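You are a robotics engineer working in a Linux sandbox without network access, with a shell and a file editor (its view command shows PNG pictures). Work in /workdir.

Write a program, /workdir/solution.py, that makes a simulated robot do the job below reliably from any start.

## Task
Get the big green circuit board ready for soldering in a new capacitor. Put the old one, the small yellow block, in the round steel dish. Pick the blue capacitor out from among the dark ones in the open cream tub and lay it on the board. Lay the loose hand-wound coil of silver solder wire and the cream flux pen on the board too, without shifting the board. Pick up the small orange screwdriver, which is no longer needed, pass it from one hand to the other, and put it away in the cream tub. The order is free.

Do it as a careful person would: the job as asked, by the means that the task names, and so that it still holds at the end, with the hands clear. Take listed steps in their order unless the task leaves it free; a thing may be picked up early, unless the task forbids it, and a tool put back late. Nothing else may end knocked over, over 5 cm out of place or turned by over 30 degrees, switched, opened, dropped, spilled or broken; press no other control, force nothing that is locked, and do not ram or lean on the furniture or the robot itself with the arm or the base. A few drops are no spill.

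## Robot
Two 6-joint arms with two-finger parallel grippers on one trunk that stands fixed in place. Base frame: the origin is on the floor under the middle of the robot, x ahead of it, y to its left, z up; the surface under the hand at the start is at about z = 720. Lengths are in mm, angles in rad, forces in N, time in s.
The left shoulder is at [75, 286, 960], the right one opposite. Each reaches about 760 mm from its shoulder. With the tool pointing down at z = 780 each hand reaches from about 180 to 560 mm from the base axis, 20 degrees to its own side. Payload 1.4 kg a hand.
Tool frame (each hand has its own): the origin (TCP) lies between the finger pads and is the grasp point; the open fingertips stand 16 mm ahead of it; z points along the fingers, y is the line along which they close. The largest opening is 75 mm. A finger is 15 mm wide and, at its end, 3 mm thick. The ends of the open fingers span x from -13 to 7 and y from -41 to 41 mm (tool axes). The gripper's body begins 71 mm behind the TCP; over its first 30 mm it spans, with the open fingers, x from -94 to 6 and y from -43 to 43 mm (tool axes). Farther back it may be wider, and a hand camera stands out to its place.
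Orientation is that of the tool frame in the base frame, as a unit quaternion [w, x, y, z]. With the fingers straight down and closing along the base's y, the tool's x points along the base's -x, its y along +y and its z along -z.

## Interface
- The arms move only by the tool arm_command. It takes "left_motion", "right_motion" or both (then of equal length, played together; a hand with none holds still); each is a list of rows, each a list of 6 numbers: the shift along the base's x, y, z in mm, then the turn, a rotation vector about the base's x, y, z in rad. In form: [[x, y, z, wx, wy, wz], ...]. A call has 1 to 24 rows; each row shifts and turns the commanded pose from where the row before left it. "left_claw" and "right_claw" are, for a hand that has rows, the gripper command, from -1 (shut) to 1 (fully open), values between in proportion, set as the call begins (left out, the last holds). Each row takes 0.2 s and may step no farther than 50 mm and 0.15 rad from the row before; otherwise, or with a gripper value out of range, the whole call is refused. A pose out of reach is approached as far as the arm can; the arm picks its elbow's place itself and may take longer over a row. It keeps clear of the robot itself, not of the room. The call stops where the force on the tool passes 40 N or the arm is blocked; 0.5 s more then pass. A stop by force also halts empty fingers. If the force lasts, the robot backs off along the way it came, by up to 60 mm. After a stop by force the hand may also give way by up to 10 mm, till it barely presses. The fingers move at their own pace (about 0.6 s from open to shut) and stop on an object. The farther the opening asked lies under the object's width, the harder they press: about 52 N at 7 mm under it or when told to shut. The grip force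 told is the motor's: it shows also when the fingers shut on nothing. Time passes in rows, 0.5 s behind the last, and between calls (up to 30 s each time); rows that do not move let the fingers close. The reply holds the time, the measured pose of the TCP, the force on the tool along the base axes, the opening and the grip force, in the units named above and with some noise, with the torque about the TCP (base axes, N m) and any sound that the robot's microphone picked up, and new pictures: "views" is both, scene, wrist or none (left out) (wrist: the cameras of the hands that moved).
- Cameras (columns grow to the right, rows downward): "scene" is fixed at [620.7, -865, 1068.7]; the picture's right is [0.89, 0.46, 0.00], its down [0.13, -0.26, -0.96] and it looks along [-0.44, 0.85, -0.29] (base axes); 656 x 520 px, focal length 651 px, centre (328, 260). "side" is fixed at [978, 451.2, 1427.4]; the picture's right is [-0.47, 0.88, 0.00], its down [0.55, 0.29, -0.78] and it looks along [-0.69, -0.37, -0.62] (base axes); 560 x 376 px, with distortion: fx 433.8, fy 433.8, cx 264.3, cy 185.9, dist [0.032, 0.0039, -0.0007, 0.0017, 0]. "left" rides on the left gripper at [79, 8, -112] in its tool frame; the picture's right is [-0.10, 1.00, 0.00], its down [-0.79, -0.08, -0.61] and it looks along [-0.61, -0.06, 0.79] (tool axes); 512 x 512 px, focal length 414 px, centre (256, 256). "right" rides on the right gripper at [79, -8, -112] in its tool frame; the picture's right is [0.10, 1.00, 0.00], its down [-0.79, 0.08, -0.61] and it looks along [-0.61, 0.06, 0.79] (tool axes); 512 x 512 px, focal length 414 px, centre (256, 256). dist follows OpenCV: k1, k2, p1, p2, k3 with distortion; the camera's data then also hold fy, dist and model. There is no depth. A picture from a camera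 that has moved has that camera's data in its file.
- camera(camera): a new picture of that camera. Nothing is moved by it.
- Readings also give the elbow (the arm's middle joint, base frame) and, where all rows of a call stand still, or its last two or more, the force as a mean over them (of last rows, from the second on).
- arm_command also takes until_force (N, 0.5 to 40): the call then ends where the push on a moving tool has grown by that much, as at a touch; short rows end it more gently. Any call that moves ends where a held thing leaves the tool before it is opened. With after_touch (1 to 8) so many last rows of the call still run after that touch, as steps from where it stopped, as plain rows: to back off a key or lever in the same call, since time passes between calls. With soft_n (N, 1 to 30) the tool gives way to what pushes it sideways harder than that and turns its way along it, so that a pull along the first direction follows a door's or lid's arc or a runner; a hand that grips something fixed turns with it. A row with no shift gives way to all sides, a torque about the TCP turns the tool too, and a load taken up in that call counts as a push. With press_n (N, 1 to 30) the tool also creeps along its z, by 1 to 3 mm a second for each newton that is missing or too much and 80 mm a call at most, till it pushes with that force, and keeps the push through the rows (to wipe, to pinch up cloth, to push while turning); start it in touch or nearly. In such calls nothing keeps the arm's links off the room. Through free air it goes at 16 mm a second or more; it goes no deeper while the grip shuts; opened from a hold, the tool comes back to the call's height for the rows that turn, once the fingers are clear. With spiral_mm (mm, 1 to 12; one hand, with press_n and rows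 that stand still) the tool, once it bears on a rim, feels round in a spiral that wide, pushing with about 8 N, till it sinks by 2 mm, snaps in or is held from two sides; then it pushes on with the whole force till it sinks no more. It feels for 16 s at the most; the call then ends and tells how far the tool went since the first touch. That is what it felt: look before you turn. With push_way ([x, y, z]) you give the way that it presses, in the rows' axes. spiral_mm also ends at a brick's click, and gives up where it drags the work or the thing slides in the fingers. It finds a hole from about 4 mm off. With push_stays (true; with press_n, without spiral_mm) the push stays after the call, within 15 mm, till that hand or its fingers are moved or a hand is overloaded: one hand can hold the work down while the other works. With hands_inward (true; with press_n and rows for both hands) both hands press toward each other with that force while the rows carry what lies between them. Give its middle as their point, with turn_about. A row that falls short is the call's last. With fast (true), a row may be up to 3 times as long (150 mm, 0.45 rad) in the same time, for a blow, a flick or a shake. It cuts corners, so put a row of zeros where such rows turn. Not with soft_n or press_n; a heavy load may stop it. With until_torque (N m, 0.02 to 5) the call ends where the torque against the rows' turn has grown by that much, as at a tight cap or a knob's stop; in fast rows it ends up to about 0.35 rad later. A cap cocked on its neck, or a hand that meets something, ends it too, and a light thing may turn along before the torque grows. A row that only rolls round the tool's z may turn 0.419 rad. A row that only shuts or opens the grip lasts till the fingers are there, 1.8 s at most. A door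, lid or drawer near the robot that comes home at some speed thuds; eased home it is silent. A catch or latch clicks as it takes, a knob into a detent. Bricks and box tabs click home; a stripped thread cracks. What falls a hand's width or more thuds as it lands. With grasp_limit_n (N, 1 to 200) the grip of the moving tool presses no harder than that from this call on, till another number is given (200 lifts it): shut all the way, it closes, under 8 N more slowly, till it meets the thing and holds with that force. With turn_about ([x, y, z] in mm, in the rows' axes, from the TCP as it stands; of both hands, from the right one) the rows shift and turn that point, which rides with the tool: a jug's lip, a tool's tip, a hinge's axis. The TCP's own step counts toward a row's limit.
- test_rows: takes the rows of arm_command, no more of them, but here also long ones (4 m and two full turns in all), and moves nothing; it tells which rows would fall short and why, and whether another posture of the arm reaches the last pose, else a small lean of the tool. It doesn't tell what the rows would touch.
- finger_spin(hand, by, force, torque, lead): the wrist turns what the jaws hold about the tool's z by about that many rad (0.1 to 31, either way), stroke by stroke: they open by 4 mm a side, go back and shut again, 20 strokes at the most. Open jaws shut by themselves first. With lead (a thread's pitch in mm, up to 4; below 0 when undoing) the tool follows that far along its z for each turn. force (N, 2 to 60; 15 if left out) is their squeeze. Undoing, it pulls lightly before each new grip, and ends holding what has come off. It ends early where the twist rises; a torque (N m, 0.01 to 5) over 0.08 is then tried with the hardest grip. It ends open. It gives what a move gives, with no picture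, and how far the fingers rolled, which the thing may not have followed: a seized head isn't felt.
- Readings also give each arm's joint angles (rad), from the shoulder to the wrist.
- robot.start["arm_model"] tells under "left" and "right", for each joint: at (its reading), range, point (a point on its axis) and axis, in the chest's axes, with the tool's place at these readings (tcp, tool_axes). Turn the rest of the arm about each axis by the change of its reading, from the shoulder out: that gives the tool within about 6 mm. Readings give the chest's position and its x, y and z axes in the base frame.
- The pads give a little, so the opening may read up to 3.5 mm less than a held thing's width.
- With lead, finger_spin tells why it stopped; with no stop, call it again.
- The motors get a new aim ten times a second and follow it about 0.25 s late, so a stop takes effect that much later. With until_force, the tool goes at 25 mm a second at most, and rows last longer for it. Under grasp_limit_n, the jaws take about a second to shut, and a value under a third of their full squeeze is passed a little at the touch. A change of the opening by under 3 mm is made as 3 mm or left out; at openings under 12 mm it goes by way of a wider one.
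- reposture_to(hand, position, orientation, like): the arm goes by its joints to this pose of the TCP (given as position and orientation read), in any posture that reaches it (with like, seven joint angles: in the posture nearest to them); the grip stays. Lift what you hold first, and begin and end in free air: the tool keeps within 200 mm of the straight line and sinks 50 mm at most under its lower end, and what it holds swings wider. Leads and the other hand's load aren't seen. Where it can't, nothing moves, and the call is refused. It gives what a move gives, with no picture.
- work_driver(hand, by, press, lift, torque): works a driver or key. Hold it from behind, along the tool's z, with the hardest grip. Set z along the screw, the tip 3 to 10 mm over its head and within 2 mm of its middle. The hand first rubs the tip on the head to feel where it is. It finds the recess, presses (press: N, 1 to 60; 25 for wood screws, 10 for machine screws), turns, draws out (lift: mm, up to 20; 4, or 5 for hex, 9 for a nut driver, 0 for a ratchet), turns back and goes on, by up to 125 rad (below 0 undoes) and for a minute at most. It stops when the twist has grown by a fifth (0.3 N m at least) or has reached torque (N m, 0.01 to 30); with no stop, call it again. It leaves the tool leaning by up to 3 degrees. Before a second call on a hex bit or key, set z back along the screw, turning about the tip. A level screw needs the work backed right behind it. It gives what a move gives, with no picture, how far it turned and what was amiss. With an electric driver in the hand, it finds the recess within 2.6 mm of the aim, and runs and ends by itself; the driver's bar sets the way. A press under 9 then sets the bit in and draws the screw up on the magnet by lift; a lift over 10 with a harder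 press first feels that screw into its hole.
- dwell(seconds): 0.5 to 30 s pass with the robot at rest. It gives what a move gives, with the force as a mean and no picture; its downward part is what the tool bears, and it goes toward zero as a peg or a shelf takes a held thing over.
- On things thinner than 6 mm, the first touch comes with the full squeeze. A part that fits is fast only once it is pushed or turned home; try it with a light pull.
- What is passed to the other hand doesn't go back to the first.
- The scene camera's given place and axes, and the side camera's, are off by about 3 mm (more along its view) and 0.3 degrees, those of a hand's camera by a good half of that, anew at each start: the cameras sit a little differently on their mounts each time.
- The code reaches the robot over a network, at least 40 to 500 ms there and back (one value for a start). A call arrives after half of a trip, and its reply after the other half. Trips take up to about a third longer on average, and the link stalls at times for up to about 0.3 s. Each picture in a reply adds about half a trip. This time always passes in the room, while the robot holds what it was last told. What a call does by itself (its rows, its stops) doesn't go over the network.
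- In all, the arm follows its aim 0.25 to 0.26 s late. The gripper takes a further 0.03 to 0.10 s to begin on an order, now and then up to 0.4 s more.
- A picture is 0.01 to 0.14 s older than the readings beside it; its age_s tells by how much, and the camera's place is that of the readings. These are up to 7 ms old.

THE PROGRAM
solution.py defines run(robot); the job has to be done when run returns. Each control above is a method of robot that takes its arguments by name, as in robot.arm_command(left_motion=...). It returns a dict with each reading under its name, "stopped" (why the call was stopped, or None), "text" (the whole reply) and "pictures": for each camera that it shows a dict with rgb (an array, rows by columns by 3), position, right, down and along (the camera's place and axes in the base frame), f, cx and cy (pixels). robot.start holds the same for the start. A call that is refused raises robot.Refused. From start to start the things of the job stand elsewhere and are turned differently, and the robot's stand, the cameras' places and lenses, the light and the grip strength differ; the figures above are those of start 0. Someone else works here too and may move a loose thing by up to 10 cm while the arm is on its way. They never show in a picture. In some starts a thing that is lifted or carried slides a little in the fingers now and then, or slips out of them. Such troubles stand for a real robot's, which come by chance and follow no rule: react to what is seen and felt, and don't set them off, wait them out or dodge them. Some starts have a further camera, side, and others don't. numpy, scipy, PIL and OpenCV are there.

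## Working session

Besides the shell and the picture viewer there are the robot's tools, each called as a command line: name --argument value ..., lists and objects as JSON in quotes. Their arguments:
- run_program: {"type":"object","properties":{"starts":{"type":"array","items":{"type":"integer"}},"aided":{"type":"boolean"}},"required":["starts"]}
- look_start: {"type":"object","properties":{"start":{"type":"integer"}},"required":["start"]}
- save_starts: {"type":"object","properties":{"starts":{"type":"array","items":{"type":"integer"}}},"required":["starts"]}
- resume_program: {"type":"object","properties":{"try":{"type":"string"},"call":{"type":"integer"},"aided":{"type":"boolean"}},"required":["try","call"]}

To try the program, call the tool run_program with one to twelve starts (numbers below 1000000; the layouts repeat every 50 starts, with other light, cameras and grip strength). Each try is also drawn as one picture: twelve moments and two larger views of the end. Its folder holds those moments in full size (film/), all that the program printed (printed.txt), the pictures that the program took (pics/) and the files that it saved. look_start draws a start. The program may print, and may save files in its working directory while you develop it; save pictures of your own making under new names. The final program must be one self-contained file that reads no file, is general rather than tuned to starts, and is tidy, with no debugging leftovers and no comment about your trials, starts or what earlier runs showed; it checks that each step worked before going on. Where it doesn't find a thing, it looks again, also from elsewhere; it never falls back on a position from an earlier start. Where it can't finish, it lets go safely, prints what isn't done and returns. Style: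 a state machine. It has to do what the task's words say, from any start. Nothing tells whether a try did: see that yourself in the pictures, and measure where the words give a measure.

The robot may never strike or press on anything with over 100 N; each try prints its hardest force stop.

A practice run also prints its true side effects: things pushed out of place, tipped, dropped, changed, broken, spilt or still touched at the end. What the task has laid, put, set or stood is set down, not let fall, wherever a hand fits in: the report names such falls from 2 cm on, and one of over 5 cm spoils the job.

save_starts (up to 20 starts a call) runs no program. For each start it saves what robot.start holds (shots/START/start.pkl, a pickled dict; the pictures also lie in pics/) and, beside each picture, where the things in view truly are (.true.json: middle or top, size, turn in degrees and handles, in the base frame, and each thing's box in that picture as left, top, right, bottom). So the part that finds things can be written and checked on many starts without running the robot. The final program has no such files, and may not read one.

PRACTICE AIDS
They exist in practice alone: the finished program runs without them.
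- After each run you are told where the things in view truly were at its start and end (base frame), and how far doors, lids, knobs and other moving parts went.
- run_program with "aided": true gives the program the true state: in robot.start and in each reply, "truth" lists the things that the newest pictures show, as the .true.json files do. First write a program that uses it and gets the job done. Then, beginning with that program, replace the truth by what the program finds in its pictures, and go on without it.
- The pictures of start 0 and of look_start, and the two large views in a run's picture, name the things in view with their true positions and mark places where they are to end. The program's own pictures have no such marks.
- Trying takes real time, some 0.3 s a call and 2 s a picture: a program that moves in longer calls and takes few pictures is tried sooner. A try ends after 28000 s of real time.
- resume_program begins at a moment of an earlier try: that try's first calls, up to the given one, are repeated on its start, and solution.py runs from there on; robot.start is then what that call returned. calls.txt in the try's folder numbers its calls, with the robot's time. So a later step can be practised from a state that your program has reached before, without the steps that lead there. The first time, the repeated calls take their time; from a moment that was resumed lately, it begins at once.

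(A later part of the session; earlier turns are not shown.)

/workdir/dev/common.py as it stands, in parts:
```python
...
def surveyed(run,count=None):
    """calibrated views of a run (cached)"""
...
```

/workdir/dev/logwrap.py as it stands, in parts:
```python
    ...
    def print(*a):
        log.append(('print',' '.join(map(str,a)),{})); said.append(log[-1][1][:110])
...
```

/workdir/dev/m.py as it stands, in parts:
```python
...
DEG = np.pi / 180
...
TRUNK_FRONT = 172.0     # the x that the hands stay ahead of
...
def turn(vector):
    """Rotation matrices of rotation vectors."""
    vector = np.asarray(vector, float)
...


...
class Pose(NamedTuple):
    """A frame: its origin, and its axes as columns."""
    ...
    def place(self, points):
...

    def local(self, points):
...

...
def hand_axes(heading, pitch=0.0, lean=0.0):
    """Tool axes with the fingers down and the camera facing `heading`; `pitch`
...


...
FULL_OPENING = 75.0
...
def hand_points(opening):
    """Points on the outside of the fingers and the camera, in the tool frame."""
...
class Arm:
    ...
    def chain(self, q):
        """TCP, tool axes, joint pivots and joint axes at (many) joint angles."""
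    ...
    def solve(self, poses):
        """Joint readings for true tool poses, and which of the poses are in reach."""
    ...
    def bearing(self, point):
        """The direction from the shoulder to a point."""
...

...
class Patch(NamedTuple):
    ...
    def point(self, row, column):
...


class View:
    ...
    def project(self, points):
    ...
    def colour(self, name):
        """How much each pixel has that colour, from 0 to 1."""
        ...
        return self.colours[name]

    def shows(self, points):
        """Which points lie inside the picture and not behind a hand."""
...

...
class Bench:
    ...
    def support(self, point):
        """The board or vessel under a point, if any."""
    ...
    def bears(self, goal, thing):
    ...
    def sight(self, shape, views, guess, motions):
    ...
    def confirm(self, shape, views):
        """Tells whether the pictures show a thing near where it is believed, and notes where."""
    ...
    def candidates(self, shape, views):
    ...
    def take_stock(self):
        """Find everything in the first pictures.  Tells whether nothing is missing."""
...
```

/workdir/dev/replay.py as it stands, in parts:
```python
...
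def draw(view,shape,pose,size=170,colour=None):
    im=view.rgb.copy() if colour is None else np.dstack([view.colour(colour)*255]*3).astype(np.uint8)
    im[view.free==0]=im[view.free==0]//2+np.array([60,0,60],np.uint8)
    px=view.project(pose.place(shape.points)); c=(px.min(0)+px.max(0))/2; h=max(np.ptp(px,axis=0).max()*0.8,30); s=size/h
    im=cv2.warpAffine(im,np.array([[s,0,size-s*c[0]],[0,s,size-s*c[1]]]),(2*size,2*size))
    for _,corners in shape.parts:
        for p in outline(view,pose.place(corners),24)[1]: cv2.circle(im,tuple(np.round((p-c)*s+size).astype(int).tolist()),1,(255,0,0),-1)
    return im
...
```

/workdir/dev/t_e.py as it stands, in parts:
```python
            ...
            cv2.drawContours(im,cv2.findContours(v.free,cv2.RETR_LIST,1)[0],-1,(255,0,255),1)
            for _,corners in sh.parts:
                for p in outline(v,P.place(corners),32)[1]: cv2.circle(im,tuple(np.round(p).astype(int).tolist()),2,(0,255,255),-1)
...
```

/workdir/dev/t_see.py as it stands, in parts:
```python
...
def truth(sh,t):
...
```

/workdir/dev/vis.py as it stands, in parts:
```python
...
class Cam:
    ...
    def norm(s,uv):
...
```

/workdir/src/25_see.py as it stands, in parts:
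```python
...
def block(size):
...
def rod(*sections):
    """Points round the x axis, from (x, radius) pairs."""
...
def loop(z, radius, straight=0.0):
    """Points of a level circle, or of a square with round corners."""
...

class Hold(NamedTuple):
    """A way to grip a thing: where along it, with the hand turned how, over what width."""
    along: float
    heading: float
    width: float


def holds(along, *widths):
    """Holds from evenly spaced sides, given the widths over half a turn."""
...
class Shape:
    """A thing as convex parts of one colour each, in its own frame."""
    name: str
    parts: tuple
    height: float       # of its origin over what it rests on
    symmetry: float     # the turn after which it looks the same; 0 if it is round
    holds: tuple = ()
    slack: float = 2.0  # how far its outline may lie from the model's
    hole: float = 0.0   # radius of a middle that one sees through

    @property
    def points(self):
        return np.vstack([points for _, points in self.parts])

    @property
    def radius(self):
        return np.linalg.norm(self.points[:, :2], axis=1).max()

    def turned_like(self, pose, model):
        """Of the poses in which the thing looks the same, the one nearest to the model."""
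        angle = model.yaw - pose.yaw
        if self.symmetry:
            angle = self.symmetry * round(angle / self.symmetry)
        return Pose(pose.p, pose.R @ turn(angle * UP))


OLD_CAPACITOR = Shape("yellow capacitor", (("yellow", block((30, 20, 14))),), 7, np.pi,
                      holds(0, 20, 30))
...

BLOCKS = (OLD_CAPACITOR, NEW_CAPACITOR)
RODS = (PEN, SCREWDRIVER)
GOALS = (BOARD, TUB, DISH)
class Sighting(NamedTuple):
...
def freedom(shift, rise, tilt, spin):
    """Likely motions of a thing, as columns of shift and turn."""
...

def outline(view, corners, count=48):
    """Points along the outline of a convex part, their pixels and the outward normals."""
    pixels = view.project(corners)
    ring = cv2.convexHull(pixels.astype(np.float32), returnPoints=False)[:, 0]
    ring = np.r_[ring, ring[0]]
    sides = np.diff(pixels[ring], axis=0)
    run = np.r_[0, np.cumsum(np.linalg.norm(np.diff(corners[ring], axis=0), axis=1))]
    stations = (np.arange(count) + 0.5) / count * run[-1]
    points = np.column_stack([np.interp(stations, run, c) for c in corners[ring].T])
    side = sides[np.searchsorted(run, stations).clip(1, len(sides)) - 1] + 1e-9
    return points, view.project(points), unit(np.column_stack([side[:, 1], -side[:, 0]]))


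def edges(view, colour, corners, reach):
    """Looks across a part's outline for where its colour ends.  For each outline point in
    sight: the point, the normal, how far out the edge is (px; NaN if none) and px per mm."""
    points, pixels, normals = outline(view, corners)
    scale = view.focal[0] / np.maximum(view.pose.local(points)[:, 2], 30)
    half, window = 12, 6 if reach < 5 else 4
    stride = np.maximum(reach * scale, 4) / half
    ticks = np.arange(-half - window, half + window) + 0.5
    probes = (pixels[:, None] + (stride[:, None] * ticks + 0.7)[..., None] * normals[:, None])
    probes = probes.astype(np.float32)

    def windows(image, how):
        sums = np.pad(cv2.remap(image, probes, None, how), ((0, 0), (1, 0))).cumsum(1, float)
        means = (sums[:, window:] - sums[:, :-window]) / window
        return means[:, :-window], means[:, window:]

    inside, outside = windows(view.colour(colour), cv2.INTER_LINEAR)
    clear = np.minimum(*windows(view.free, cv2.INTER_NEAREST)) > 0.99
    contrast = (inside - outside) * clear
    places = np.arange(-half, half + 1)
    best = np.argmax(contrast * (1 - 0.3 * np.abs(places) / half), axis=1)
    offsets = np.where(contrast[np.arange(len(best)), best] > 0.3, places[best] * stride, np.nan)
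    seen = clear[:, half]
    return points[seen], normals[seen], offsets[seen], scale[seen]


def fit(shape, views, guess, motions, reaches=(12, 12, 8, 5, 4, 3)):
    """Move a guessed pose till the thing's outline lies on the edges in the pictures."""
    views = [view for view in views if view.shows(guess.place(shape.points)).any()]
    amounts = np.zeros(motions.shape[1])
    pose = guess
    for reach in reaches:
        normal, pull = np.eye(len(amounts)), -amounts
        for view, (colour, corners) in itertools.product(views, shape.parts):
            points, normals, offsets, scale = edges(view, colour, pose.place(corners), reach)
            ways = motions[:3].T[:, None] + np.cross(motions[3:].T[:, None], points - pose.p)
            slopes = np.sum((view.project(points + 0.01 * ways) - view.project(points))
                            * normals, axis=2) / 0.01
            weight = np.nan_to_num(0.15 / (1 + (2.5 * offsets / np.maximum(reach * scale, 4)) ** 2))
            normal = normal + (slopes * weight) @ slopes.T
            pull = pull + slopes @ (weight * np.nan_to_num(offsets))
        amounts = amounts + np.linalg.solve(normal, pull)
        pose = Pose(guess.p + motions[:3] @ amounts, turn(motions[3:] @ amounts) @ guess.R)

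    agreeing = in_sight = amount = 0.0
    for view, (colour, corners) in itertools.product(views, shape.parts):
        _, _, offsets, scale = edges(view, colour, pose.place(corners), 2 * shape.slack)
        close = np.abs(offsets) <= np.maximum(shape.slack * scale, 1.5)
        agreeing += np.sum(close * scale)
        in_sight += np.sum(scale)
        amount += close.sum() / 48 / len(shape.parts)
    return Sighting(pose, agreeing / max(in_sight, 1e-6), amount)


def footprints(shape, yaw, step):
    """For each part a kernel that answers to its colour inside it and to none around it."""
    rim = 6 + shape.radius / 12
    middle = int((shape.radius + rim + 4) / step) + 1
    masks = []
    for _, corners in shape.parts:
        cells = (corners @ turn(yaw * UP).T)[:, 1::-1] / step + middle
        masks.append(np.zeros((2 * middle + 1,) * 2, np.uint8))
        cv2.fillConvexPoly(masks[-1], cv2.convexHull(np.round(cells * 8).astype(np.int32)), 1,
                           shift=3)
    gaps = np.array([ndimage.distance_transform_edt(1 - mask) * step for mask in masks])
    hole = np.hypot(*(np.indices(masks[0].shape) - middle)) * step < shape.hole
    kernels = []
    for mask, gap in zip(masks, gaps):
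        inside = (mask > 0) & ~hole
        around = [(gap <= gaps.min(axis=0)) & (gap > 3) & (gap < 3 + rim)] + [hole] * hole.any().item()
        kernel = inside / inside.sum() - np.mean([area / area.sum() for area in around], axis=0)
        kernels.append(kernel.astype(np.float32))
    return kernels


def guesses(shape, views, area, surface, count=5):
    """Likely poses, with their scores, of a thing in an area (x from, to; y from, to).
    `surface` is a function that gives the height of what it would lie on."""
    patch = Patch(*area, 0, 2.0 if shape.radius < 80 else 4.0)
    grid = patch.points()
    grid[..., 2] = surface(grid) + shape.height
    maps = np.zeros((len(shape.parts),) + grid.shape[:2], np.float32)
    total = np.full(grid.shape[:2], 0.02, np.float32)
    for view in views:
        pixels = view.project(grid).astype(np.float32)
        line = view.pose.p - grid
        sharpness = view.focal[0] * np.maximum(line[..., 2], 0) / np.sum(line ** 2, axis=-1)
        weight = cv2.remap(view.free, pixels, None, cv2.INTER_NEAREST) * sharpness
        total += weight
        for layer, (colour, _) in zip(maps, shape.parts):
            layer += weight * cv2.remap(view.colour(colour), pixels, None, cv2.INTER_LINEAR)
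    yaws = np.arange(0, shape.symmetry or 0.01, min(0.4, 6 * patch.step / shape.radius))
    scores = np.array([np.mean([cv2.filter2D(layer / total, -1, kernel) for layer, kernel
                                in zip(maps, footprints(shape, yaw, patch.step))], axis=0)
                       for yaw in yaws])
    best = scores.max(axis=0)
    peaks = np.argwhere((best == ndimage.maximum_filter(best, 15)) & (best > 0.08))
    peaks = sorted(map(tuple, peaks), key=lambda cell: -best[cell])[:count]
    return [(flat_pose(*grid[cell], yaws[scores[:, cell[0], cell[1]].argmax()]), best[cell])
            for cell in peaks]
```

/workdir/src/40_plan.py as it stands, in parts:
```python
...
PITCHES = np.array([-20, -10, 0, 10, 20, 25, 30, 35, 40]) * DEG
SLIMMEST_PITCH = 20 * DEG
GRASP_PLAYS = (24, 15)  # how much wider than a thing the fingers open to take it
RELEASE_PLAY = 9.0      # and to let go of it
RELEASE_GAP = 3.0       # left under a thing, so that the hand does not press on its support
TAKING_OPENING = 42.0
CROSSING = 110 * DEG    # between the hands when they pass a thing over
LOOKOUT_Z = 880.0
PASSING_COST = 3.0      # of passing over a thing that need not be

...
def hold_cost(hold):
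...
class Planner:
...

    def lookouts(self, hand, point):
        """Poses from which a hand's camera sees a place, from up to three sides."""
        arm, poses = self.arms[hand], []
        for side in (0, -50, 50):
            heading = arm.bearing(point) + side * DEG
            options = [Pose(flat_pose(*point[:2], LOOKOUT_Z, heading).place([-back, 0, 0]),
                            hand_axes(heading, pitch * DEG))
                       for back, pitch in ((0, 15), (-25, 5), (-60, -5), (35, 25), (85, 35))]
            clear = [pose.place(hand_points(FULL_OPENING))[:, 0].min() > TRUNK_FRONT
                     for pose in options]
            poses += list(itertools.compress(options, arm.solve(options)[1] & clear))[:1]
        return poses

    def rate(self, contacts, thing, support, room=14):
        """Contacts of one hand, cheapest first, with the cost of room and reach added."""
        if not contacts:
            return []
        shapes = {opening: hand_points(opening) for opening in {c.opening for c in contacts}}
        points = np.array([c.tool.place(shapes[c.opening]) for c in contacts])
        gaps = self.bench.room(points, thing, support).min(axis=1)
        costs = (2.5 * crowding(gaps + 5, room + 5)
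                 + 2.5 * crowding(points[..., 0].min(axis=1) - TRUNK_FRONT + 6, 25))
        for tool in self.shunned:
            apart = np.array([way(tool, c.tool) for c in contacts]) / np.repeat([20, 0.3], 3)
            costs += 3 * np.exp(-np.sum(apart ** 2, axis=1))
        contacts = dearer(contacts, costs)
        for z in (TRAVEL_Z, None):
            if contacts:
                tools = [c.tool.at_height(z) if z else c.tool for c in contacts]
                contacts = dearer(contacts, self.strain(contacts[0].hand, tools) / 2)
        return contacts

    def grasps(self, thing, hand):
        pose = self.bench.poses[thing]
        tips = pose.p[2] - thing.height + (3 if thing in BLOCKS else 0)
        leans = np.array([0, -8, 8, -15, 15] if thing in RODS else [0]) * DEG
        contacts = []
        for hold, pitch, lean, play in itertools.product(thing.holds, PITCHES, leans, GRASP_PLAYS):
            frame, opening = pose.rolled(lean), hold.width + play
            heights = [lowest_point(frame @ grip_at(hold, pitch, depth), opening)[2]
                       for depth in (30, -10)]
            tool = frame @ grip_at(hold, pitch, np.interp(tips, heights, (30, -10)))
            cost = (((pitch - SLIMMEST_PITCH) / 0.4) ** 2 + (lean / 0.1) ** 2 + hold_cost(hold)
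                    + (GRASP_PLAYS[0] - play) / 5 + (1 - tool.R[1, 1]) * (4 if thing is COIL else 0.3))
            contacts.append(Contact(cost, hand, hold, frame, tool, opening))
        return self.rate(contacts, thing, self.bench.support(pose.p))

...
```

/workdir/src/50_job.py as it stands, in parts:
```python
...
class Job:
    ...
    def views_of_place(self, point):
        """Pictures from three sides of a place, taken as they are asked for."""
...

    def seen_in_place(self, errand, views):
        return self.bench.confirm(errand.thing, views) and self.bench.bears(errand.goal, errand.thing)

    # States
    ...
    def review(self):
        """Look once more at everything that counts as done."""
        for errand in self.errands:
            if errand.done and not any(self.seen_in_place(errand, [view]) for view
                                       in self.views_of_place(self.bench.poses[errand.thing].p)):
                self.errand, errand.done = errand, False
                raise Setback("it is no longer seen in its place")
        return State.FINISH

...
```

```bash
cd /workdir; python - <<'E'
p='src/25_see.py'; s=open(p).read()
s=s.replace('''class Hold(NamedTuple):''','''class Part(NamedTuple):
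    """A convex part of one colour, and at how many points its outline is probed."""
    colour: str
    corners: np.ndarray
    probes: int = 48


class Hold(NamedTuple):''')
s=s.replace('''    """A thing as convex parts of one colour each, in its own frame."""''','''    """A thing in its own frame."""''')
s=s.replace("np.vstack([points for _, points in self.parts])","np.vstack([part.corners for part in self.parts])")
a=s.index('OLD_CAPACITOR = Shape'); b=s.index('BLOCKS = ')
s=s[:a]+'''OLD_CAPACITOR = Shape("yellow capacitor", (Part("yellow", block((30, 20, 14))),),
                      height=7, symmetry=np.pi, holds=holds(0, 20, 30))
NEW_CAPACITOR = Shape("blue capacitor", (Part("blue", block((44, 36, 18))),),
                      height=9, symmetry=np.pi, holds=holds(0, 36, 44))
COIL = Shape("coil of solder", (Part("pale", loop(0, 23)),),
             height=6, symmetry=0, holds=holds(0, *[47] * 12), slack=3.5, hole=13)
PEN = Shape("flux pen", (Part("cream", rod((-57.5, 10.5), (-20, 9))),
                         Part("pale", rod((-20, 6.5), (57.5, 5.5)))),
            height=8, symmetry=2 * np.pi, holds=holds(-38, 19) + holds(-2, 13) + holds(34, 12))
SCREWDRIVER = Shape("screwdriver",
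                    (Part("orange", rod((-65.5, 4.5), (-62, 6.3), (-8, 6.3), (9, 4.5))),
                     Part("pale", rod((9, 1.5), (65.5, 1.2)), probes=18)),
                    height=6.3, symmetry=2 * np.pi, holds=holds(-50, 12) + holds(-14, 12))
DISH = Shape("steel dish", (Part("pale", loop(0, 44.5)),), height=38, symmetry=0, slack=2.5)
TUB = Shape("tub", (Part("pale", np.vstack([loop(0, 31, 59), loop(-5, 31, 59), loop(-69, 20, 57)])),),
            height=69.5, symmetry=np.pi / 2, slack=3.0)
BOARD = Shape("circuit board", (Part("green", block((177, 348, 0))),),
              height=24.5, symmetry=np.pi, slack=3.0)

'''+s[b:]
s=s.replace("def outline(view, corners, count=48):","def outline(view, corners, count):")
s=s.replace("def edges(view, colour, corners, reach):","def edges(view, part, pose, reach):").replace("points, pixels, normals = outline(view, corners)","points, pixels, normals = outline(view, pose.place(part.corners), part.probes)").replace("windows(view.colour(colour), cv2.INTER_LINEAR)","windows(view.colour(part.colour), cv2.INTER_LINEAR)")
a=s.index('def fit('); b=s.index('def footprints')
s=s[:a]+'''def fit(shape, views, guess, motions):
    """Move a guessed pose till the thing's outline lies on the edges in the pictures."""
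    views = [view for view in views if view.shows(guess.place(shape.points)).any()]
    top = shape.points[:, 2].max()
    amounts = np.zeros(motions.shape[1])
    pose = guess

    def trust(points):
        """Low edges count less, since they often lie in shadow."""
        return np.interp(pose.local(points)[:, 2], (-shape.height, top), (0.2, 1))

    for reach in (12, 12, 8, 5, 4, 3):
        normal, pull = np.eye(len(amounts)), -amounts
        for view, part in itertools.product(views, shape.parts):
            points, normals, offsets, scale = edges(view, part, pose, reach)
            ways = motions[:3].T[:, None] + np.cross(motions[3:].T[:, None], points - pose.p)
            slopes = np.sum((view.project(points + 0.01 * ways) - view.project(points))
                            * normals, axis=2) / 0.01
            doubt = 1 + (2.5 * offsets / np.maximum(reach * scale, 4)) ** 2
            weight = np.nan_to_num(0.2 * trust(points) / doubt)
            normal = normal + (slopes * weight) @ slopes.T
            pull = pull + slopes @ (weight * np.nan_to_num(offsets))
        amounts = amounts + np.linalg.solve(normal, pull)
        pose = Pose(guess.p + motions[:3] @ amounts, turn(motions[3:] @ amounts) @ guess.R)

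    agreeing = in_sight = count = 0.0
    for view, part in itertools.product(views, shape.parts):
        points, _, offsets, scale = edges(view, part, pose, 2 * shape.slack)
        close = np.abs(offsets) <= np.maximum(shape.slack * scale, 1.5)
        agreeing += trust(points) @ (close * scale)
        in_sight += trust(points) @ scale
        count += close.sum()
    return Sighting(pose, agreeing / max(in_sight, 1e-6),
                    count / sum(part.probes for part in shape.parts))


'''+s[b:]
s=s.replace('''    for _, corners in shape.parts:
        cells = (corners @''','''    for part in shape.parts:
        cells = (part.corners @''').replace('''for layer, (colour, _) in zip(maps, shape.parts):
            layer += weight * cv2.remap(view.colour(colour)''','''for layer, part in zip(maps, shape.parts):
            layer += weight * cv2.remap(view.colour(part.colour)''')
open(p,'w').write(s)

p='src/40_plan.py'; s=open(p).read()
a=s.index('    def lookouts'); b=s.index('    def rate(')
s=s[:a]+'''    def lookouts(self, hand, point):
        """Poses from which a hand's camera sees a place, from up to three sides."""
        arm, poses = self.arms[hand], []
        for side in (0, -50, 50):
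            options = []
            for pitch in (0, -12, 12, -25, 22, 32):
                axes = hand_axes(arm.bearing(point) + side * DEG, pitch * DEG)
                options.append(Pose(np.r_[point[:2], self.bench.level + 15] - axes @ IN_SIGHT, axes))
            clear = [pose.place(hand_points(FULL_OPENING))[:, 0].min() > TRUNK_FRONT - 15
                     for pose in options]
            poses += list(itertools.compress(options, arm.solve(options)[1] & clear))[:1]
        return poses

'''+s[b:]
s=s.replace("LOOKOUT_Z = 880.0\n","").replace('''SLIMMEST_PITCH = 20 * DEG
''','''SLIMMEST_PITCH = 20 * DEG
BLUNT_PITCH = 31 * DEG  # at which the fingers' backs do not overhang what lies beyond a thing
CLUTTER_X = 450.0       # beyond which the bench is crowded
IN_SIGHT = np.array([-18, 0, 155])  # the point that a hand's camera sees best, in the tool frame
''')
s=s.replace('''        contacts = []
        for hold, pitch, lean, play in''','''        best_pitch, facing = (BLUNT_PITCH, 4) if pose.p[0] > CLUTTER_X else (SLIMMEST_PITCH, 0.3)
        contacts = []
        for hold, pitch, lean, play in''')
s=s.replace('''(((pitch - SLIMMEST_PITCH) / 0.4) ** 2 + (lean / 0.1) ** 2 + hold_cost(hold)
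                    + (GRASP_PLAYS[0] - play) / 5 + (1 - tool.R[1, 1]) * (4 if thing is COIL else 0.3))''','''(((pitch - best_pitch) / 0.35) ** 2 + (lean / 0.1) ** 2 + hold_cost(hold)
                    + (GRASP_PLAYS[0] - play) / 5 + facing * (1 - tool.R[1, 1]))''')
open(p,'w').write(s)

p='src/50_job.py'; s=open(p).read()
s=s.replace('''    def seen_in_place(self, errand, views):
        return self.bench.confirm(errand.thing, views) and self.bench.bears(errand.goal, errand.thing)
''','''    def seen_in_place(self, errand, views=()):
        """Tells whether these or further pictures show the thing where it belongs."""
        views = itertools.chain(views, self.views_of_place(self.bench.poses[errand.thing].p))
        return (any(self.bench.confirm(errand.thing, [view]) for view in views)
                and self.bench.bears(errand.goal, errand.thing))
''')
s=s.replace('''            if errand.done and not any(self.seen_in_place(errand, [view]) for view
                                       in self.views_of_place(self.bench.poses[errand.thing].p)):
''','''            if errand.done and not self.seen_in_place(errand):
''')
open(p,'w').write(s)
E
sed -i 's/for _,corners in shape.parts/for _,corners,_ in shape.parts/; s/for _,corners in sh.parts/for _,corners,_ in sh.parts/' dev/replay.py dev/t_e.py; sh dev/mk.sh; cd dev; python t_c.py '01[02]*' | sort -k2,2 -s | grep "aim\|check" | cut -c1-150 > o1.txt &
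cat > t_s.py <<'E'
# survey: errors against truth (less the mean offset) and the margin over the best wrong candidate
from replay import *
from t_see import truth
for run in sum((runs(p) for p in sys.argv[1:]),[]):
    b,V,t=surveyed(run,None); V=V[:14+len(b.fixed_cameras)+2]; B=Bench(); B.first_views=V; ok=B.take_stock(); out=[]
    off=np.median([B.poses[sh].p-truth(sh,t).p for sh in B.poses],axis=0)
    for sh in N:
        T=truth(sh,t); best=[0,0]; ag=0
        for g,score in B.candidates(sh,V):
            s=B.sight(sh,V,g,freedom(20,15 if sh not in GOALS and B.support(g.p) is TUB else 4,0.1*(sh in(BOARD,DISH)),.5))
            wrong=int(np.linalg.norm(s.pose.p-off-T.p)>15)
            if s.agreement>.4 and s.amount>.6 and score*s.agreement>best[wrong]:
                best[wrong]=score*s.agreement
                if not wrong: ag=s.agreement
        out.append('%s %2.0f a%2.0f %2.0f/%-2.0f'%(sh.name[:3],np.linalg.norm(B.poses[sh].p-off-T.p) if sh in B.poses else -1,100*ag,100*best[0],100*best[1]))
    print('%3s'%run[9:],'|'.join(out),flush=True)
E
python t_s.py '01[02]*'; wait; cat o1.txt
```

```text
  0 yel  1 a95 82/0 |blu  1 a89 70/0 |coi  4 a84 48/17|flu  2 a65 39/0 |scr  1 a90 60/26|ste  1 a95 79/0 |tub  1 a88 41/0 |cir  6 a76 50/0 
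  2 yel  1 a95 79/0 |blu  2 a95 74/0 |coi  5 a79 51/0 |flu  1 a77 58/16|scr  2 a94 80/29|ste  0 a91 72/0 |tub  2 a86 43/0 |cir  4 a74 49/0 
  3 yel  1 a93 79/0 |blu  2 a88 65/0 |coi  1 a79 50/17|flu  2 a78 56/0 |scr  1 a94 61/30|ste  1 a90 73/0 |tub  3 a86 46/0 |cir  3 a79 53/6 
  4 yel  1 a96 84/0 |blu  2 a88 74/0 |coi  5 a91 66/0 |flu  2 a71 46/0 |scr  2 a88 65/29|ste  0 a90 77/0 |tub  1 a90 52/0 |cir  4 a69 46/0 
  5 yel  1 a95 81/0 |blu  1 a90 70/0 |coi  7 a83 49/0 |flu  1 a76 56/22|scr  2 a91 74/28|ste  2 a82 57/0 |tub  2 a80 43/0 |cir  4 a84 56/0 
  7 yel  1 a94 80/0 |blu  2 a88 74/0 |coi  5 a81 58/0 |flu  1 a78 54/0 |scr  2 a95 56/30|ste  1 a92 72/0 |tub  0 a91 53/0 |cir  3 a77 49/10
  8 yel  2 a83 65/0 |blu  2 a81 64/0 |coi  2 a83 57/34|flu  2 a66 42/0 |scr  2 a77 54/19|ste  1 a82 64/0 |tub  2 a77 40/0 |cir  3 a82 54/0 
  9 yel  1 a92 83/0 |blu  1 a92 75/0 |coi  2 a87 53/17|flu  1 a78 52/18|scr  0 a86 64/24|ste  1 a87 67/0 |tub  0 a89 50/0 |cir  5 a74 49/5 
 13 yel  0 a97 87/0 |blu  1 a84 66/0 |coi  3 a86 61/14|flu  1 a76 56/19|scr  1 a96 66/27|ste  1 a94 79/0 |tub  0 a89 44/0 |cir  7 a83 54/0 
 31 yel  2 a96 87/0 |blu  0 a88 70/0 |coi  2 a86 51/0 |flu  1 a69 46/16|scr  1 a81 44/25|ste  2 a91 75/11|tub  0 a84 42/0 |cir  6 a71 46/0 
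 50 yel  1 a97 86/0 |blu  2 a88 70/0 |coi  4 a87 48/11|flu  2 a74 46/20|scr  1 a91 60/28|ste  1 a92 76/0 |tub  1 a89 45/0 |cir  6 a81 55/0 
 58 yel  2 a86 71/0 |blu  1 a85 65/0 |coi  2 a85 59/25|flu  3 a67 40/16|scr  2 a69 42/0 |ste  2 a90 72/0 |tub  1 a84 47/0 |cir  1 a81 52/0 
0   aim yel 0.97 0.9 d 3 | coi 0.98 1.0 d 2 | blu 0.94 0.9 d 5 | scr 0.95 0.9 d 2
2   aim yel 1.00 1.0 d 2 | yel 1.00 1.0 d 2 | coi 0.96 1.0 d 6 | blu 0.88 0.7 d 4 | flu 0.74 0.6 d 4 | scr 0.97 0.6 d 3
3   aim yel 0.98 0.9 d 1 | yel 0.97 0.9 d 2 | coi 0.96 1.0 d 5 | blu 1.00 1.0 d 2 | flu 0.79 0.7 d 2 | scr 0.97 0.9 d 2
4   aim yel 0.00 0.0 d 0 | yel 1.00 1.0 d 2 | coi 1.00 1.0 d 6 | blu 1.00 1.0 d 4 | flu 0.83 0.7 d 2 | scr 0.98 1.0 d 2
5   aim yel 1.00 1.0 d 2 | coi 0.98 1.0 d 4 | blu 1.00 1.0 d 3 | flu 0.55 0.5 d 2 | scr 0.59 0.3 d 1
7   aim yel 1.00 1.0 d 2 | coi 0.98 1.0 d 6 | blu 1.00 1.0 d 3 | flu 0.90 0.8 d 2 | scr 0.86 0.8 d 2
8   aim yel 0.99 1.0 d 2 | coi 0.96 1.0 d 4 | blu 0.87 0.7 d 5 | scr 0.00 0.0 d 0 | scr 0.92 0.8 d 2
9   aim yel 1.00 1.0 d 1 | coi 0.98 1.0 d 2 | blu 0.87 0.7 d 3 | flu 0.79 0.7 d 4 | scr 0.55 0.5 d 3
13   aim yel 1.00 1.0 d 1 | coi 0.98 1.0 d 7 | coi 1.00 1.0 d 3 | coi 1.00 1.0 d 5 | coi 0.98 1.0 d 3 | coi 1.00 1.0 d 5 | coi 0.98 1.0 d 7 | coi 0.94
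31   aim yel 1.00 1.0 d 2 | coi 0.96 1.0 d 5 | blu 0.84 0.7 d 3 | blu 0.82 0.6 d 2 | flu 0.60 0.4 d 3 | scr 0.91 0.8 d 3
50   aim yel 0.96 0.9 d 2 | coi 0.98 1.0 d 2 | blu 0.85 0.7 d 4 | flu 0.81 0.7 d 5 | scr 0.99 1.0 d 2
58   aim yel 0.99 1.0 d 2 | coi 1.00 1.0 d 4 | coi 0.96 1.0 d 6 | coi 0.98 1.0 d 5 | coi 0.94 0.9 d 6 | coi 0.96 1.0 d 3 | coi 0.98 1.0 d 3 | blu 0.87
0 check yel 0.60 0.5 d 7 | coi 0.94 0.9 d 3 | blu 0.97 0.9 d 3 | scr 0.95 0.2 d 2
2 check yel 0.73 0.6 d 3 | coi 0.83 0.8 d 6 | blu 0.85 0.6 d 5 | flu 0.69 0.7 d 3 | scr 0.82 0.6 d 4
3 check yel 0.74 0.6 d 6 | coi 0.85 0.9 d 3 | blu 0.96 0.9 d 7 | flu 0.68 0.6 d 4 | scr 0.93 0.2 d 3
4 check yel 0.54 0.4 d 4 | coi 0.88 0.9 d 5 | blu 0.97 0.9 d 3 | flu 0.67 0.5 d 1 | scr 0.43 0.2 d12
5 check yel 0.76 0.6 d 5 | coi 0.53 0.5 d 8 | blu 1.00 1.0 d 6 | flu 0.80 0.7 d 9 | scr 0.70 0.5 d 4
7 check yel 0.73 0.6 d 3 | coi 0.66 0.7 d 4 | blu 0.99 1.0 d 3 | flu 0.75 0.7 d 3 | scr 0.47 0.3 d17
8 check yel 0.75 0.6 d 4 | coi 0.74 0.8 d 5 | blu 0.99 1.0 d 5 | scr 0.64 0.4 d 6
9 check yel 0.73 0.6 d 4 | coi 0.89 0.9 d 2 | blu 0.98 0.9 d 3 | flu 0.55 0.4 d 3 | scr 0.66 0.3 d16
13 check yel 0.86 0.5 d 5 | blu 0.96 0.9 d 5 | flu 0.46 0.3 d 3 | scr 0.88 0.6 d 7
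31 check yel 0.80 0.6 d 5 | coi 0.86 0.9 d 2 | blu 0.99 1.0 d11 | flu 0.41 0.3 d 7 | scr 0.60 0.2 d13
50 check yel 0.74 0.6 d 7 | coi 0.85 0.9 d 1 | blu 0.98 0.9 d 9 | flu 0.61 0.5 d 3 | scr 0.60 0.4 d 8
58 check yel 0.78 0.6 d 5 | blu 0.79 0.6 d11 | flu 0.64 0.5 d11 | scr 0.75 0.6 d 3
```

```bash
cd /workdir && ls && wc -l src/*.py dev/*.py && cat src/10_core.py
```

```text
dev
pics
runs
shots
solution.py
src
start0
   359 src/10_core.py
   141 src/20_calib.py
   227 src/25_see.py
   110 src/30_body.py
   213 src/35_bench.py
   278 src/40_plan.py
   334 src/50_job.py
    82 dev/ba.py
    26 dev/col.py
    46 dev/common.py
    11 dev/exp1.py
    21 dev/exp2.py
    21 dev/exp3.py
    21 dev/exp4.py
    19 dev/exp5.py
    14 dev/exp6.py
    29 dev/exp_head.py
    33 dev/fit.py
    38 dev/kin.py
    17 dev/lag.py
    29 dev/lag2.py
    18 dev/lag3.py
     9 dev/lag4.py
    23 dev/lag5.py
    11 dev/lag6.py
    42 dev/logwrap.py
  1662 dev/m.py
     8 dev/mask.py
    24 dev/meas.py
     8 dev/pics.py
    34 dev/replay.py
    17 dev/t_c.py
    12 dev/t_d.py
    13 dev/t_e.py
     8 dev/t_f.py
    15 dev/t_g.py
    15 dev/t_h.py
    32 dev/t_heap.py
    28 dev/t_plan.py
    16 dev/t_s.py
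    20 dev/t_see.py
    19 dev/t_x.py
    33 dev/tr.py
    28 dev/vis.py
    17 dev/watch.py
     8 dev/why.py
  4189 total
"""Get the circuit board ready for soldering.

The robot first looks over the bench with both hand cameras and works out from
these pictures how far its arms truly lie from their readings.  A state machine
then takes each thing through find, aim, grasp, pass over, carry, set down and
check, and goes back to finding it whenever a step has not worked.

Lengths are in mm and angles in rad, in the base frame unless said otherwise.
"""
import copy
import enum
import itertools
from dataclasses import dataclass
from typing import NamedTuple

import cv2
import numpy as np
from scipy import ndimage, sparse
from scipy.optimize import least_squares
from scipy.sparse.csgraph import connected_components
from scipy.spatial.transform import Rotation

DEG = np.pi / 180
HANDS = ("left", "right")
UP = np.array([0.0, 0.0, 1.0])
TABLE_Z = 720.0
TRAVEL_Z = 836.0        # at which the hands pass over everything on the bench
TRUNK_FRONT = 172.0     # the x that the hands stay ahead of


# --------------------------------------------------------------------------
# Geometry
# --------------------------------------------------------------------------

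def turn(vector):
    """Rotation matrices of rotation vectors."""
    vector = np.asarray(vector, float)
    return Rotation.from_rotvec(vector.reshape(-1, 3)).as_matrix().reshape(vector.shape + (3,))


def turn_vector(matrix):
    return Rotation.from_matrix(matrix).as_rotvec()


def unit(vector):
    return vector / np.linalg.norm(vector, axis=-1, keepdims=True)


def apply(matrix, vector):
    return np.einsum("...ij,...j->...i", matrix, vector)


class Pose(NamedTuple):
    """A frame: its origin, and its axes as columns."""
    p: np.ndarray
    R: np.ndarray

    def __matmul__(self, other):
        return Pose(self.p + self.R @ other.p, self.R @ other.R)

    def inverse(self):
        return Pose(-self.R.T @ self.p, self.R.T)

    def place(self, points):
        return np.asarray(points, float) @ self.R.T + self.p

    def local(self, points):
        return (np.asarray(points, float) - self.p) @ self.R

    def shifted(self, shift):
        return Pose(self.p + shift, self.R)

    def rolled(self, angle):
        """This frame turned about its own x axis."""
        return Pose(self.p, self.R @ turn([angle, 0, 0]))

    def at_height(self, z):
        return self.shifted((z - self.p[2]) * UP)

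    @property
    def yaw(self):
        return np.arctan2(self.R[1, 0], self.R[0, 0])


def flat_pose(x, y, z, yaw=0.0):
    return Pose(np.array([x, y, z], float), turn(yaw * UP))


def hand_axes(heading, pitch=0.0, lean=0.0):
    """Tool axes with the fingers down and the camera facing `heading`; `pitch`
    swings the fingertips forward, and `lean` swings them to the left."""
    return (turn(heading * UP) @ turn([lean, 0, 0]) @ turn([0, -pitch, 0])
            @ np.diag([-1.0, 1.0, -1.0]))


# --------------------------------------------------------------------------
# The arm and its hand
# --------------------------------------------------------------------------

FULL_OPENING = 75.0
FINGERTIP = 16.0
FINGER_FRONT = 7.0
# Sections through a finger in the tool frame: z, x of its back, thickness.
FINGER_SECTIONS = np.array([(-72, -94, 23), (-56, -94, 23), (-47, -67, 20), (-35, -49, 16),
                            (-20, -35, 12), (0, -19, 7), (FINGERTIP, -7, 3)])


def box_corners(xs, ys, zs):
    return np.array(list(itertools.product(xs, ys, zs)), float)


def hand_pieces(opening):
    """The hand as convex pieces, each given by its corners in the tool frame."""
    pieces = [box_corners((-94, 7), (-46, 46), (-95, -62))]
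    for side in (-1, 1):
        sections = [box_corners((back, FINGER_FRONT),
                                (side * opening / 2, side * (opening / 2 + thick)), (z,))
                    for z, back, thick in FINGER_SECTIONS]
        pieces += [np.vstack(pair) for pair in zip(sections, sections[1:])]
    return pieces


def hand_points(opening):
    """Points on the outside of the fingers and the camera, in the tool frame."""
    points = [box_corners((75, 105), (-20, 20), (-137, -107))]
    for z in np.arange(FINGERTIP, -73, -8):
        back, thick = (np.interp(z, FINGER_SECTIONS[:, 0], FINGER_SECTIONS[:, k]) for k in (1, 2))
        half = opening / 2 + thick
        across = np.linspace(back, FINGER_FRONT, 2 + int(-back / 12))
        points.append(box_corners(across, (-half, half), (z,)))
    return np.vstack(points)


class Arm:
    """An arm's kinematics, with the errors by which it truly lies off its readings."""

    MOVING = [0, 1, 3, 4, 5, 6]
    JOINTS, SAG, BASE, MOUNT, AIM = (slice(0, 6), slice(6, 9), slice(9, 12),
                                     slice(12, 15), slice(15, 18))
    ERROR_SPREAD = np.array([0.7 * DEG] * 3 + [3 * DEG] * 3 + [0.4 * DEG] * 3
                            + [10.0] * 3 + [1.5] * 3 + [0.2 * DEG] * 3)
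    STRAIGHTEST_ELBOW = 32 * DEG
    FRICTION = np.array([0.2, 0.14, 0.32, 0.28, 0.3, 0.32]) * DEG
    LOADED_FRICTION = np.array([0, 0.42, 0, 0, 0, 0]) * DEG

    def __init__(self, name, start):
        model = start["arm_model"][name]
        chest = Pose(np.array(start["chest position"]), np.array(start["chest axes"]).T)
        self.name = name
        self.home = np.array(model["at"])[self.MOVING]
        self.limits = np.array(model["range"])[self.MOVING].T + [[0.06], [-0.06]]
        self.limits[0, 2] = self.STRAIGHTEST_ELBOW
        self.pivots = chest.place(np.array(model["point"])[self.MOVING])
        self.axes = unit(np.array(model["axis"])[self.MOVING] @ chest.R.T)
        self.tool = chest @ Pose(np.array(model["tcp"]),
                                 turn(turn_vector(np.array(model["tool_axes"]).T)))
        self.errors = np.zeros(len(self.ERROR_SPREAD))

    def chain(self, q):
        """TCP, tool axes, joint pivots and joint axes at (many) joint angles."""
        R = np.broadcast_to(np.eye(3), q.shape[:-1] + (3, 3))
        shift = np.zeros(q.shape[:-1] + (3,))
        pivots, axes = [], []
        for k in range(6):
            pivots.append(R @ self.pivots[k] + shift)
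            axes.append(R @ self.axes[k])
            R = R @ turn(self.axes[k] * (q[..., k, None] - self.home[k]))
            shift = pivots[k] - R @ self.pivots[k]
        return R @ self.tool.p + shift, R @ self.tool.R, np.stack(pivots, -2), np.stack(axes, -2)

    def loads(self, q):
        """How hard the hand's weight pulls on shoulder, elbow and wrist."""
        tcp, R, pivots, axes = self.chain(q)
        levers = tcp + R @ [-44, 0, -120] - pivots[1:4]
        return np.sum(np.cross(levers, -UP) * axes[1:4], axis=1) / [300, 300, 100]

    def true_joints(self, q):
        return q + self.errors[self.JOINTS] + np.r_[0, self.errors[self.SAG] * self.loads(q), 0, 0]

    def correction(self, q, play=0.0):
        """The motion that takes the hand from where it is read to where it is."""
        true = Pose(*self.chain(self.true_joints(q) + play)[:2]).shifted(self.errors[self.BASE])
        return true @ Pose(*self.chain(q)[:2]).inverse()

    def trail(self, q, step):
        """The shift and turn by which the joints' friction holds the tool back on a step."""
        tcp, _, pivots, axes = self.chain(q)
        slopes = np.hstack([np.cross(axes, tcp - pivots), axes]).T
        senses = np.tanh(np.linalg.pinv(slopes) @ step / (0.3 * DEG))
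        return slopes @ (senses * (self.FRICTION + self.LOADED_FRICTION * self.loads(q)[0]))

    def solve(self, poses):
        """Joint readings for true tool poses, and which of the poses are in reach."""
        goal = np.array([pose.p for pose in poses]) - self.errors[self.BASE]
        goal_R = np.array([pose.R for pose in poses])
        q = np.tile([0, 0.4, 1.6, 0.8, np.pi / 2, 0], (len(poses), 1))
        offsets = self.true_joints(q[0]) - q[0]
        out = goal - self.pivots[0]
        q[:, 0] = np.arctan2(out[:, 1], out[:, 0]) * self.axes[0, 2]
        for _ in range(16):
            tcp, R, pivots, axes = self.chain(q + offsets)
            miss = np.hstack([(goal - tcp) / 200, turn_vector(goal_R @ R.swapaxes(1, 2))])
            slopes = np.concatenate([np.cross(axes, tcp[:, None] - pivots) / 200, axes], axis=2)
            step = np.linalg.solve(slopes @ slopes.swapaxes(1, 2) + 1e-3 * np.eye(6),
                                   slopes @ miss[..., None])[..., 0]
            step /= np.maximum(1, np.abs(step).max(axis=1, keepdims=True) / 0.5)
            q = np.clip(q + step, *self.limits)
        return q, np.abs(miss).max(axis=1) < 2e-3

    def bearing(self, point):
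        """The direction from the shoulder to a point."""
        return np.arctan2(point[1] - self.pivots[0, 1], point[0] - self.pivots[0, 0])

    def reading(self, reply):
        """Joint angles and tool pose as a reply gives them."""
        w, x, y, z = reply[f"{self.name}_orientation"]
        pose = Pose(np.array(reply[f"{self.name}_position"], float),
                    Rotation.from_quat([x, y, z, w]).as_matrix())
        return np.array(reply[f"{self.name}_joint angles"])[self.MOVING], pose


# --------------------------------------------------------------------------
# Pictures
# --------------------------------------------------------------------------

def ramp(value, none, full):
    return np.clip((value - none) / (full - none), 0, 1)


def band(value, low, high, soft):
    return ramp(value, low - soft, low + soft) * ramp(value, high + soft, high - soft)


# Colours by hue (degrees), saturation and brightness.
COLOURS = {
    "yellow": lambda h, s, v: band(h, 42, 66, 2) * ramp(s, 0.33, 0.43) * ramp(v, 0.22, 0.34),
    "blue": lambda h, s, v: band(h, 195, 222, 4) * ramp(s, 0.28, 0.42) * ramp(v, 0.16, 0.28),
    "orange": lambda h, s, v: band(h, 12, 27, 2) * ramp(s, 0.42, 0.54) * ramp(s * v, 0.15, 0.27),
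    "green": lambda h, s, v: band(h, 60, 108, 5) * ramp(s, 0.15, 0.3) * ramp(v, 0.18, 0.3),
    "cream": lambda h, s, v: band(h, 33, 66, 3) * band(s, 0.07, 0.48, 0.03) * ramp(v, 0.4, 0.55),
    "pale": lambda h, s, v: np.maximum(ramp(s, 0.49, 0.37) * ramp(v, 0.3, 0.42)
                                       * (1 - band(h, 66, 160, 6) * ramp(s, 0.2, 0.3)),
                                       ramp(s, 0.23, 0.15) * ramp(v, 0.14, 0.22)),
}


class Patch(NamedTuple):
    """A level grid of points; its rows run along x and its columns along y."""
    x0: float
    x1: float
    y0: float
    y1: float
    z: float
    step: float

    def points(self):
        x, y = np.meshgrid(np.arange(self.x0, self.x1, self.step),
                           np.arange(self.y0, self.y1, self.step), indexing="ij")
        return np.stack([x, y, np.full(x.shape, float(self.z))], axis=-1)

    def point(self, row, column):
        return np.stack(np.broadcast_arrays(self.x0 + row * self.step,
                                            self.y0 + column * self.step, float(self.z)), axis=-1)


class View:
    """A picture with its camera.  `free` marks what the camera's own hand leaves in sight."""

    def __init__(self, picture, arm=None, reply=None):
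        self.rgb = np.ascontiguousarray(picture["rgb"], np.uint8)
        axes = np.array([picture["right"], picture["down"], picture["along"]], float).T
        self.given = Pose(np.array(picture["position"], float), turn(turn_vector(axes)))
        self.focal = np.array([picture["f"], picture.get("fy") or picture["f"]], float)
        self.centre = np.array([picture["cx"], picture["cy"]]) - 0.5
        self.distortion = None if picture.get("dist") is None else np.array(picture["dist"], float)
        self.arm = arm
        self.play = np.zeros(6)
        self.free = np.ones(self.rgb.shape[:2], np.uint8)
        self.colours = {}
        if arm:
            self.joints, self.read_tool = arm.reading(reply)
        self.update()
        if arm:
            self.hide(self.tool, reply[f"{arm.name}_gripper_width"])

    def update(self):
        """Work out the camera's true pose from the errors known so far."""
        if self.arm is None:
            self.pose = Pose(self.given.p + self.play[:3], turn(self.play[3:]) @ self.given.R)
            return
        errors = self.arm.errors
        mount = self.read_tool.inverse() @ self.given
        self.tool = self.arm.correction(self.joints, self.play) @ self.read_tool
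        self.pose = self.tool @ Pose(mount.p + errors[Arm.MOUNT], turn(errors[Arm.AIM]) @ mount.R)

    def cover(self, corners, margin):
        """The pixels that a convex body covers, and so many more around them."""
        covered = np.zeros_like(self.free)
        local = self.pose.local(corners)
        if local[:, 2].max() > 20:
            pixels = self.project(self.pose.place(np.maximum(local, [-np.inf, -np.inf, 20])))
            cv2.fillConvexPoly(covered, cv2.convexHull(np.round(pixels).astype(np.int32)), 1)
        return cv2.dilate(covered, np.ones((2 * margin + 1,) * 2, np.uint8))

    def hide(self, tool, opening):
        """Mark the pixels that a hand at this pose covers."""
        for piece in hand_pieces(opening):
            self.free &= ~self.cover(tool.place(piece), 5)

    def project(self, points):
        local = self.pose.local(points)
        flat = np.clip(local[..., :2] / np.maximum(local[..., 2:], 1e-3), -3, 3)
        if self.distortion is not None:
            k1, k2, p1, p2, k3 = self.distortion
            x, y = np.moveaxis(np.clip(flat, -1.2, 1.2), -1, 0)
            r2 = x * x + y * y
            gain = 1 + r2 * (k1 + r2 * (k2 + r2 * k3))
            flat = np.stack([x * gain + 2 * p1 * x * y + p2 * (r2 + 2 * x * x),
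                             y * gain + p1 * (r2 + 2 * y * y) + 2 * p2 * x * y], axis=-1)
        return flat * self.focal + self.centre

    def slants(self, pixels):
        """Pixels as tangents of their angles from the camera's axis."""
        flat = (np.asarray(pixels, float) - self.centre) / self.focal
        if self.distortion is None:
            return flat
        return cv2.undistortPoints(flat.reshape(-1, 1, 2), np.eye(3),
                                   self.distortion).reshape(flat.shape)

    def rays(self, pixels):
        flat = self.slants(pixels)
        return np.concatenate([flat, np.ones_like(flat[..., :1])], axis=-1) @ self.pose.R.T

    def on_level(self, pixels, z):
        """Where the rays through these pixels come down to the height z."""
        rays = self.rays(pixels)
        return self.pose.p + rays * (z - self.pose.p[2]) / np.minimum(rays[..., 2:], -1e-3)

    def sample(self, image, points):
        """The values of an image of this view at a two-dimensional array of points."""
        pixels = self.project(points).astype(np.float32)
        return cv2.remap(image, pixels, None, cv2.INTER_LINEAR)

    def colour(self, name):
        """How much each pixel has that colour, from 0 to 1."""
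        if name not in self.colours:
            smooth = cv2.GaussianBlur(self.rgb.astype(np.float32) / 255, (0, 0), 0.7)
            hsv = cv2.split(cv2.cvtColor(smooth, cv2.COLOR_RGB2HSV))
            self.colours[name] = COLOURS[name](*hsv).astype(np.float32)
        return self.colours[name]

    def shows(self, points):
        """Which points lie inside the picture and not behind a hand."""
        column, row = np.moveaxis(np.round(self.project(points)).astype(int), -1, 0)
        rows, columns = self.free.shape
        inside = (row >= 0) & (row < rows) & (column >= 0) & (column < columns)
        return inside & (self.free[row.clip(0, rows - 1), column.clip(0, columns - 1)] > 0)
```

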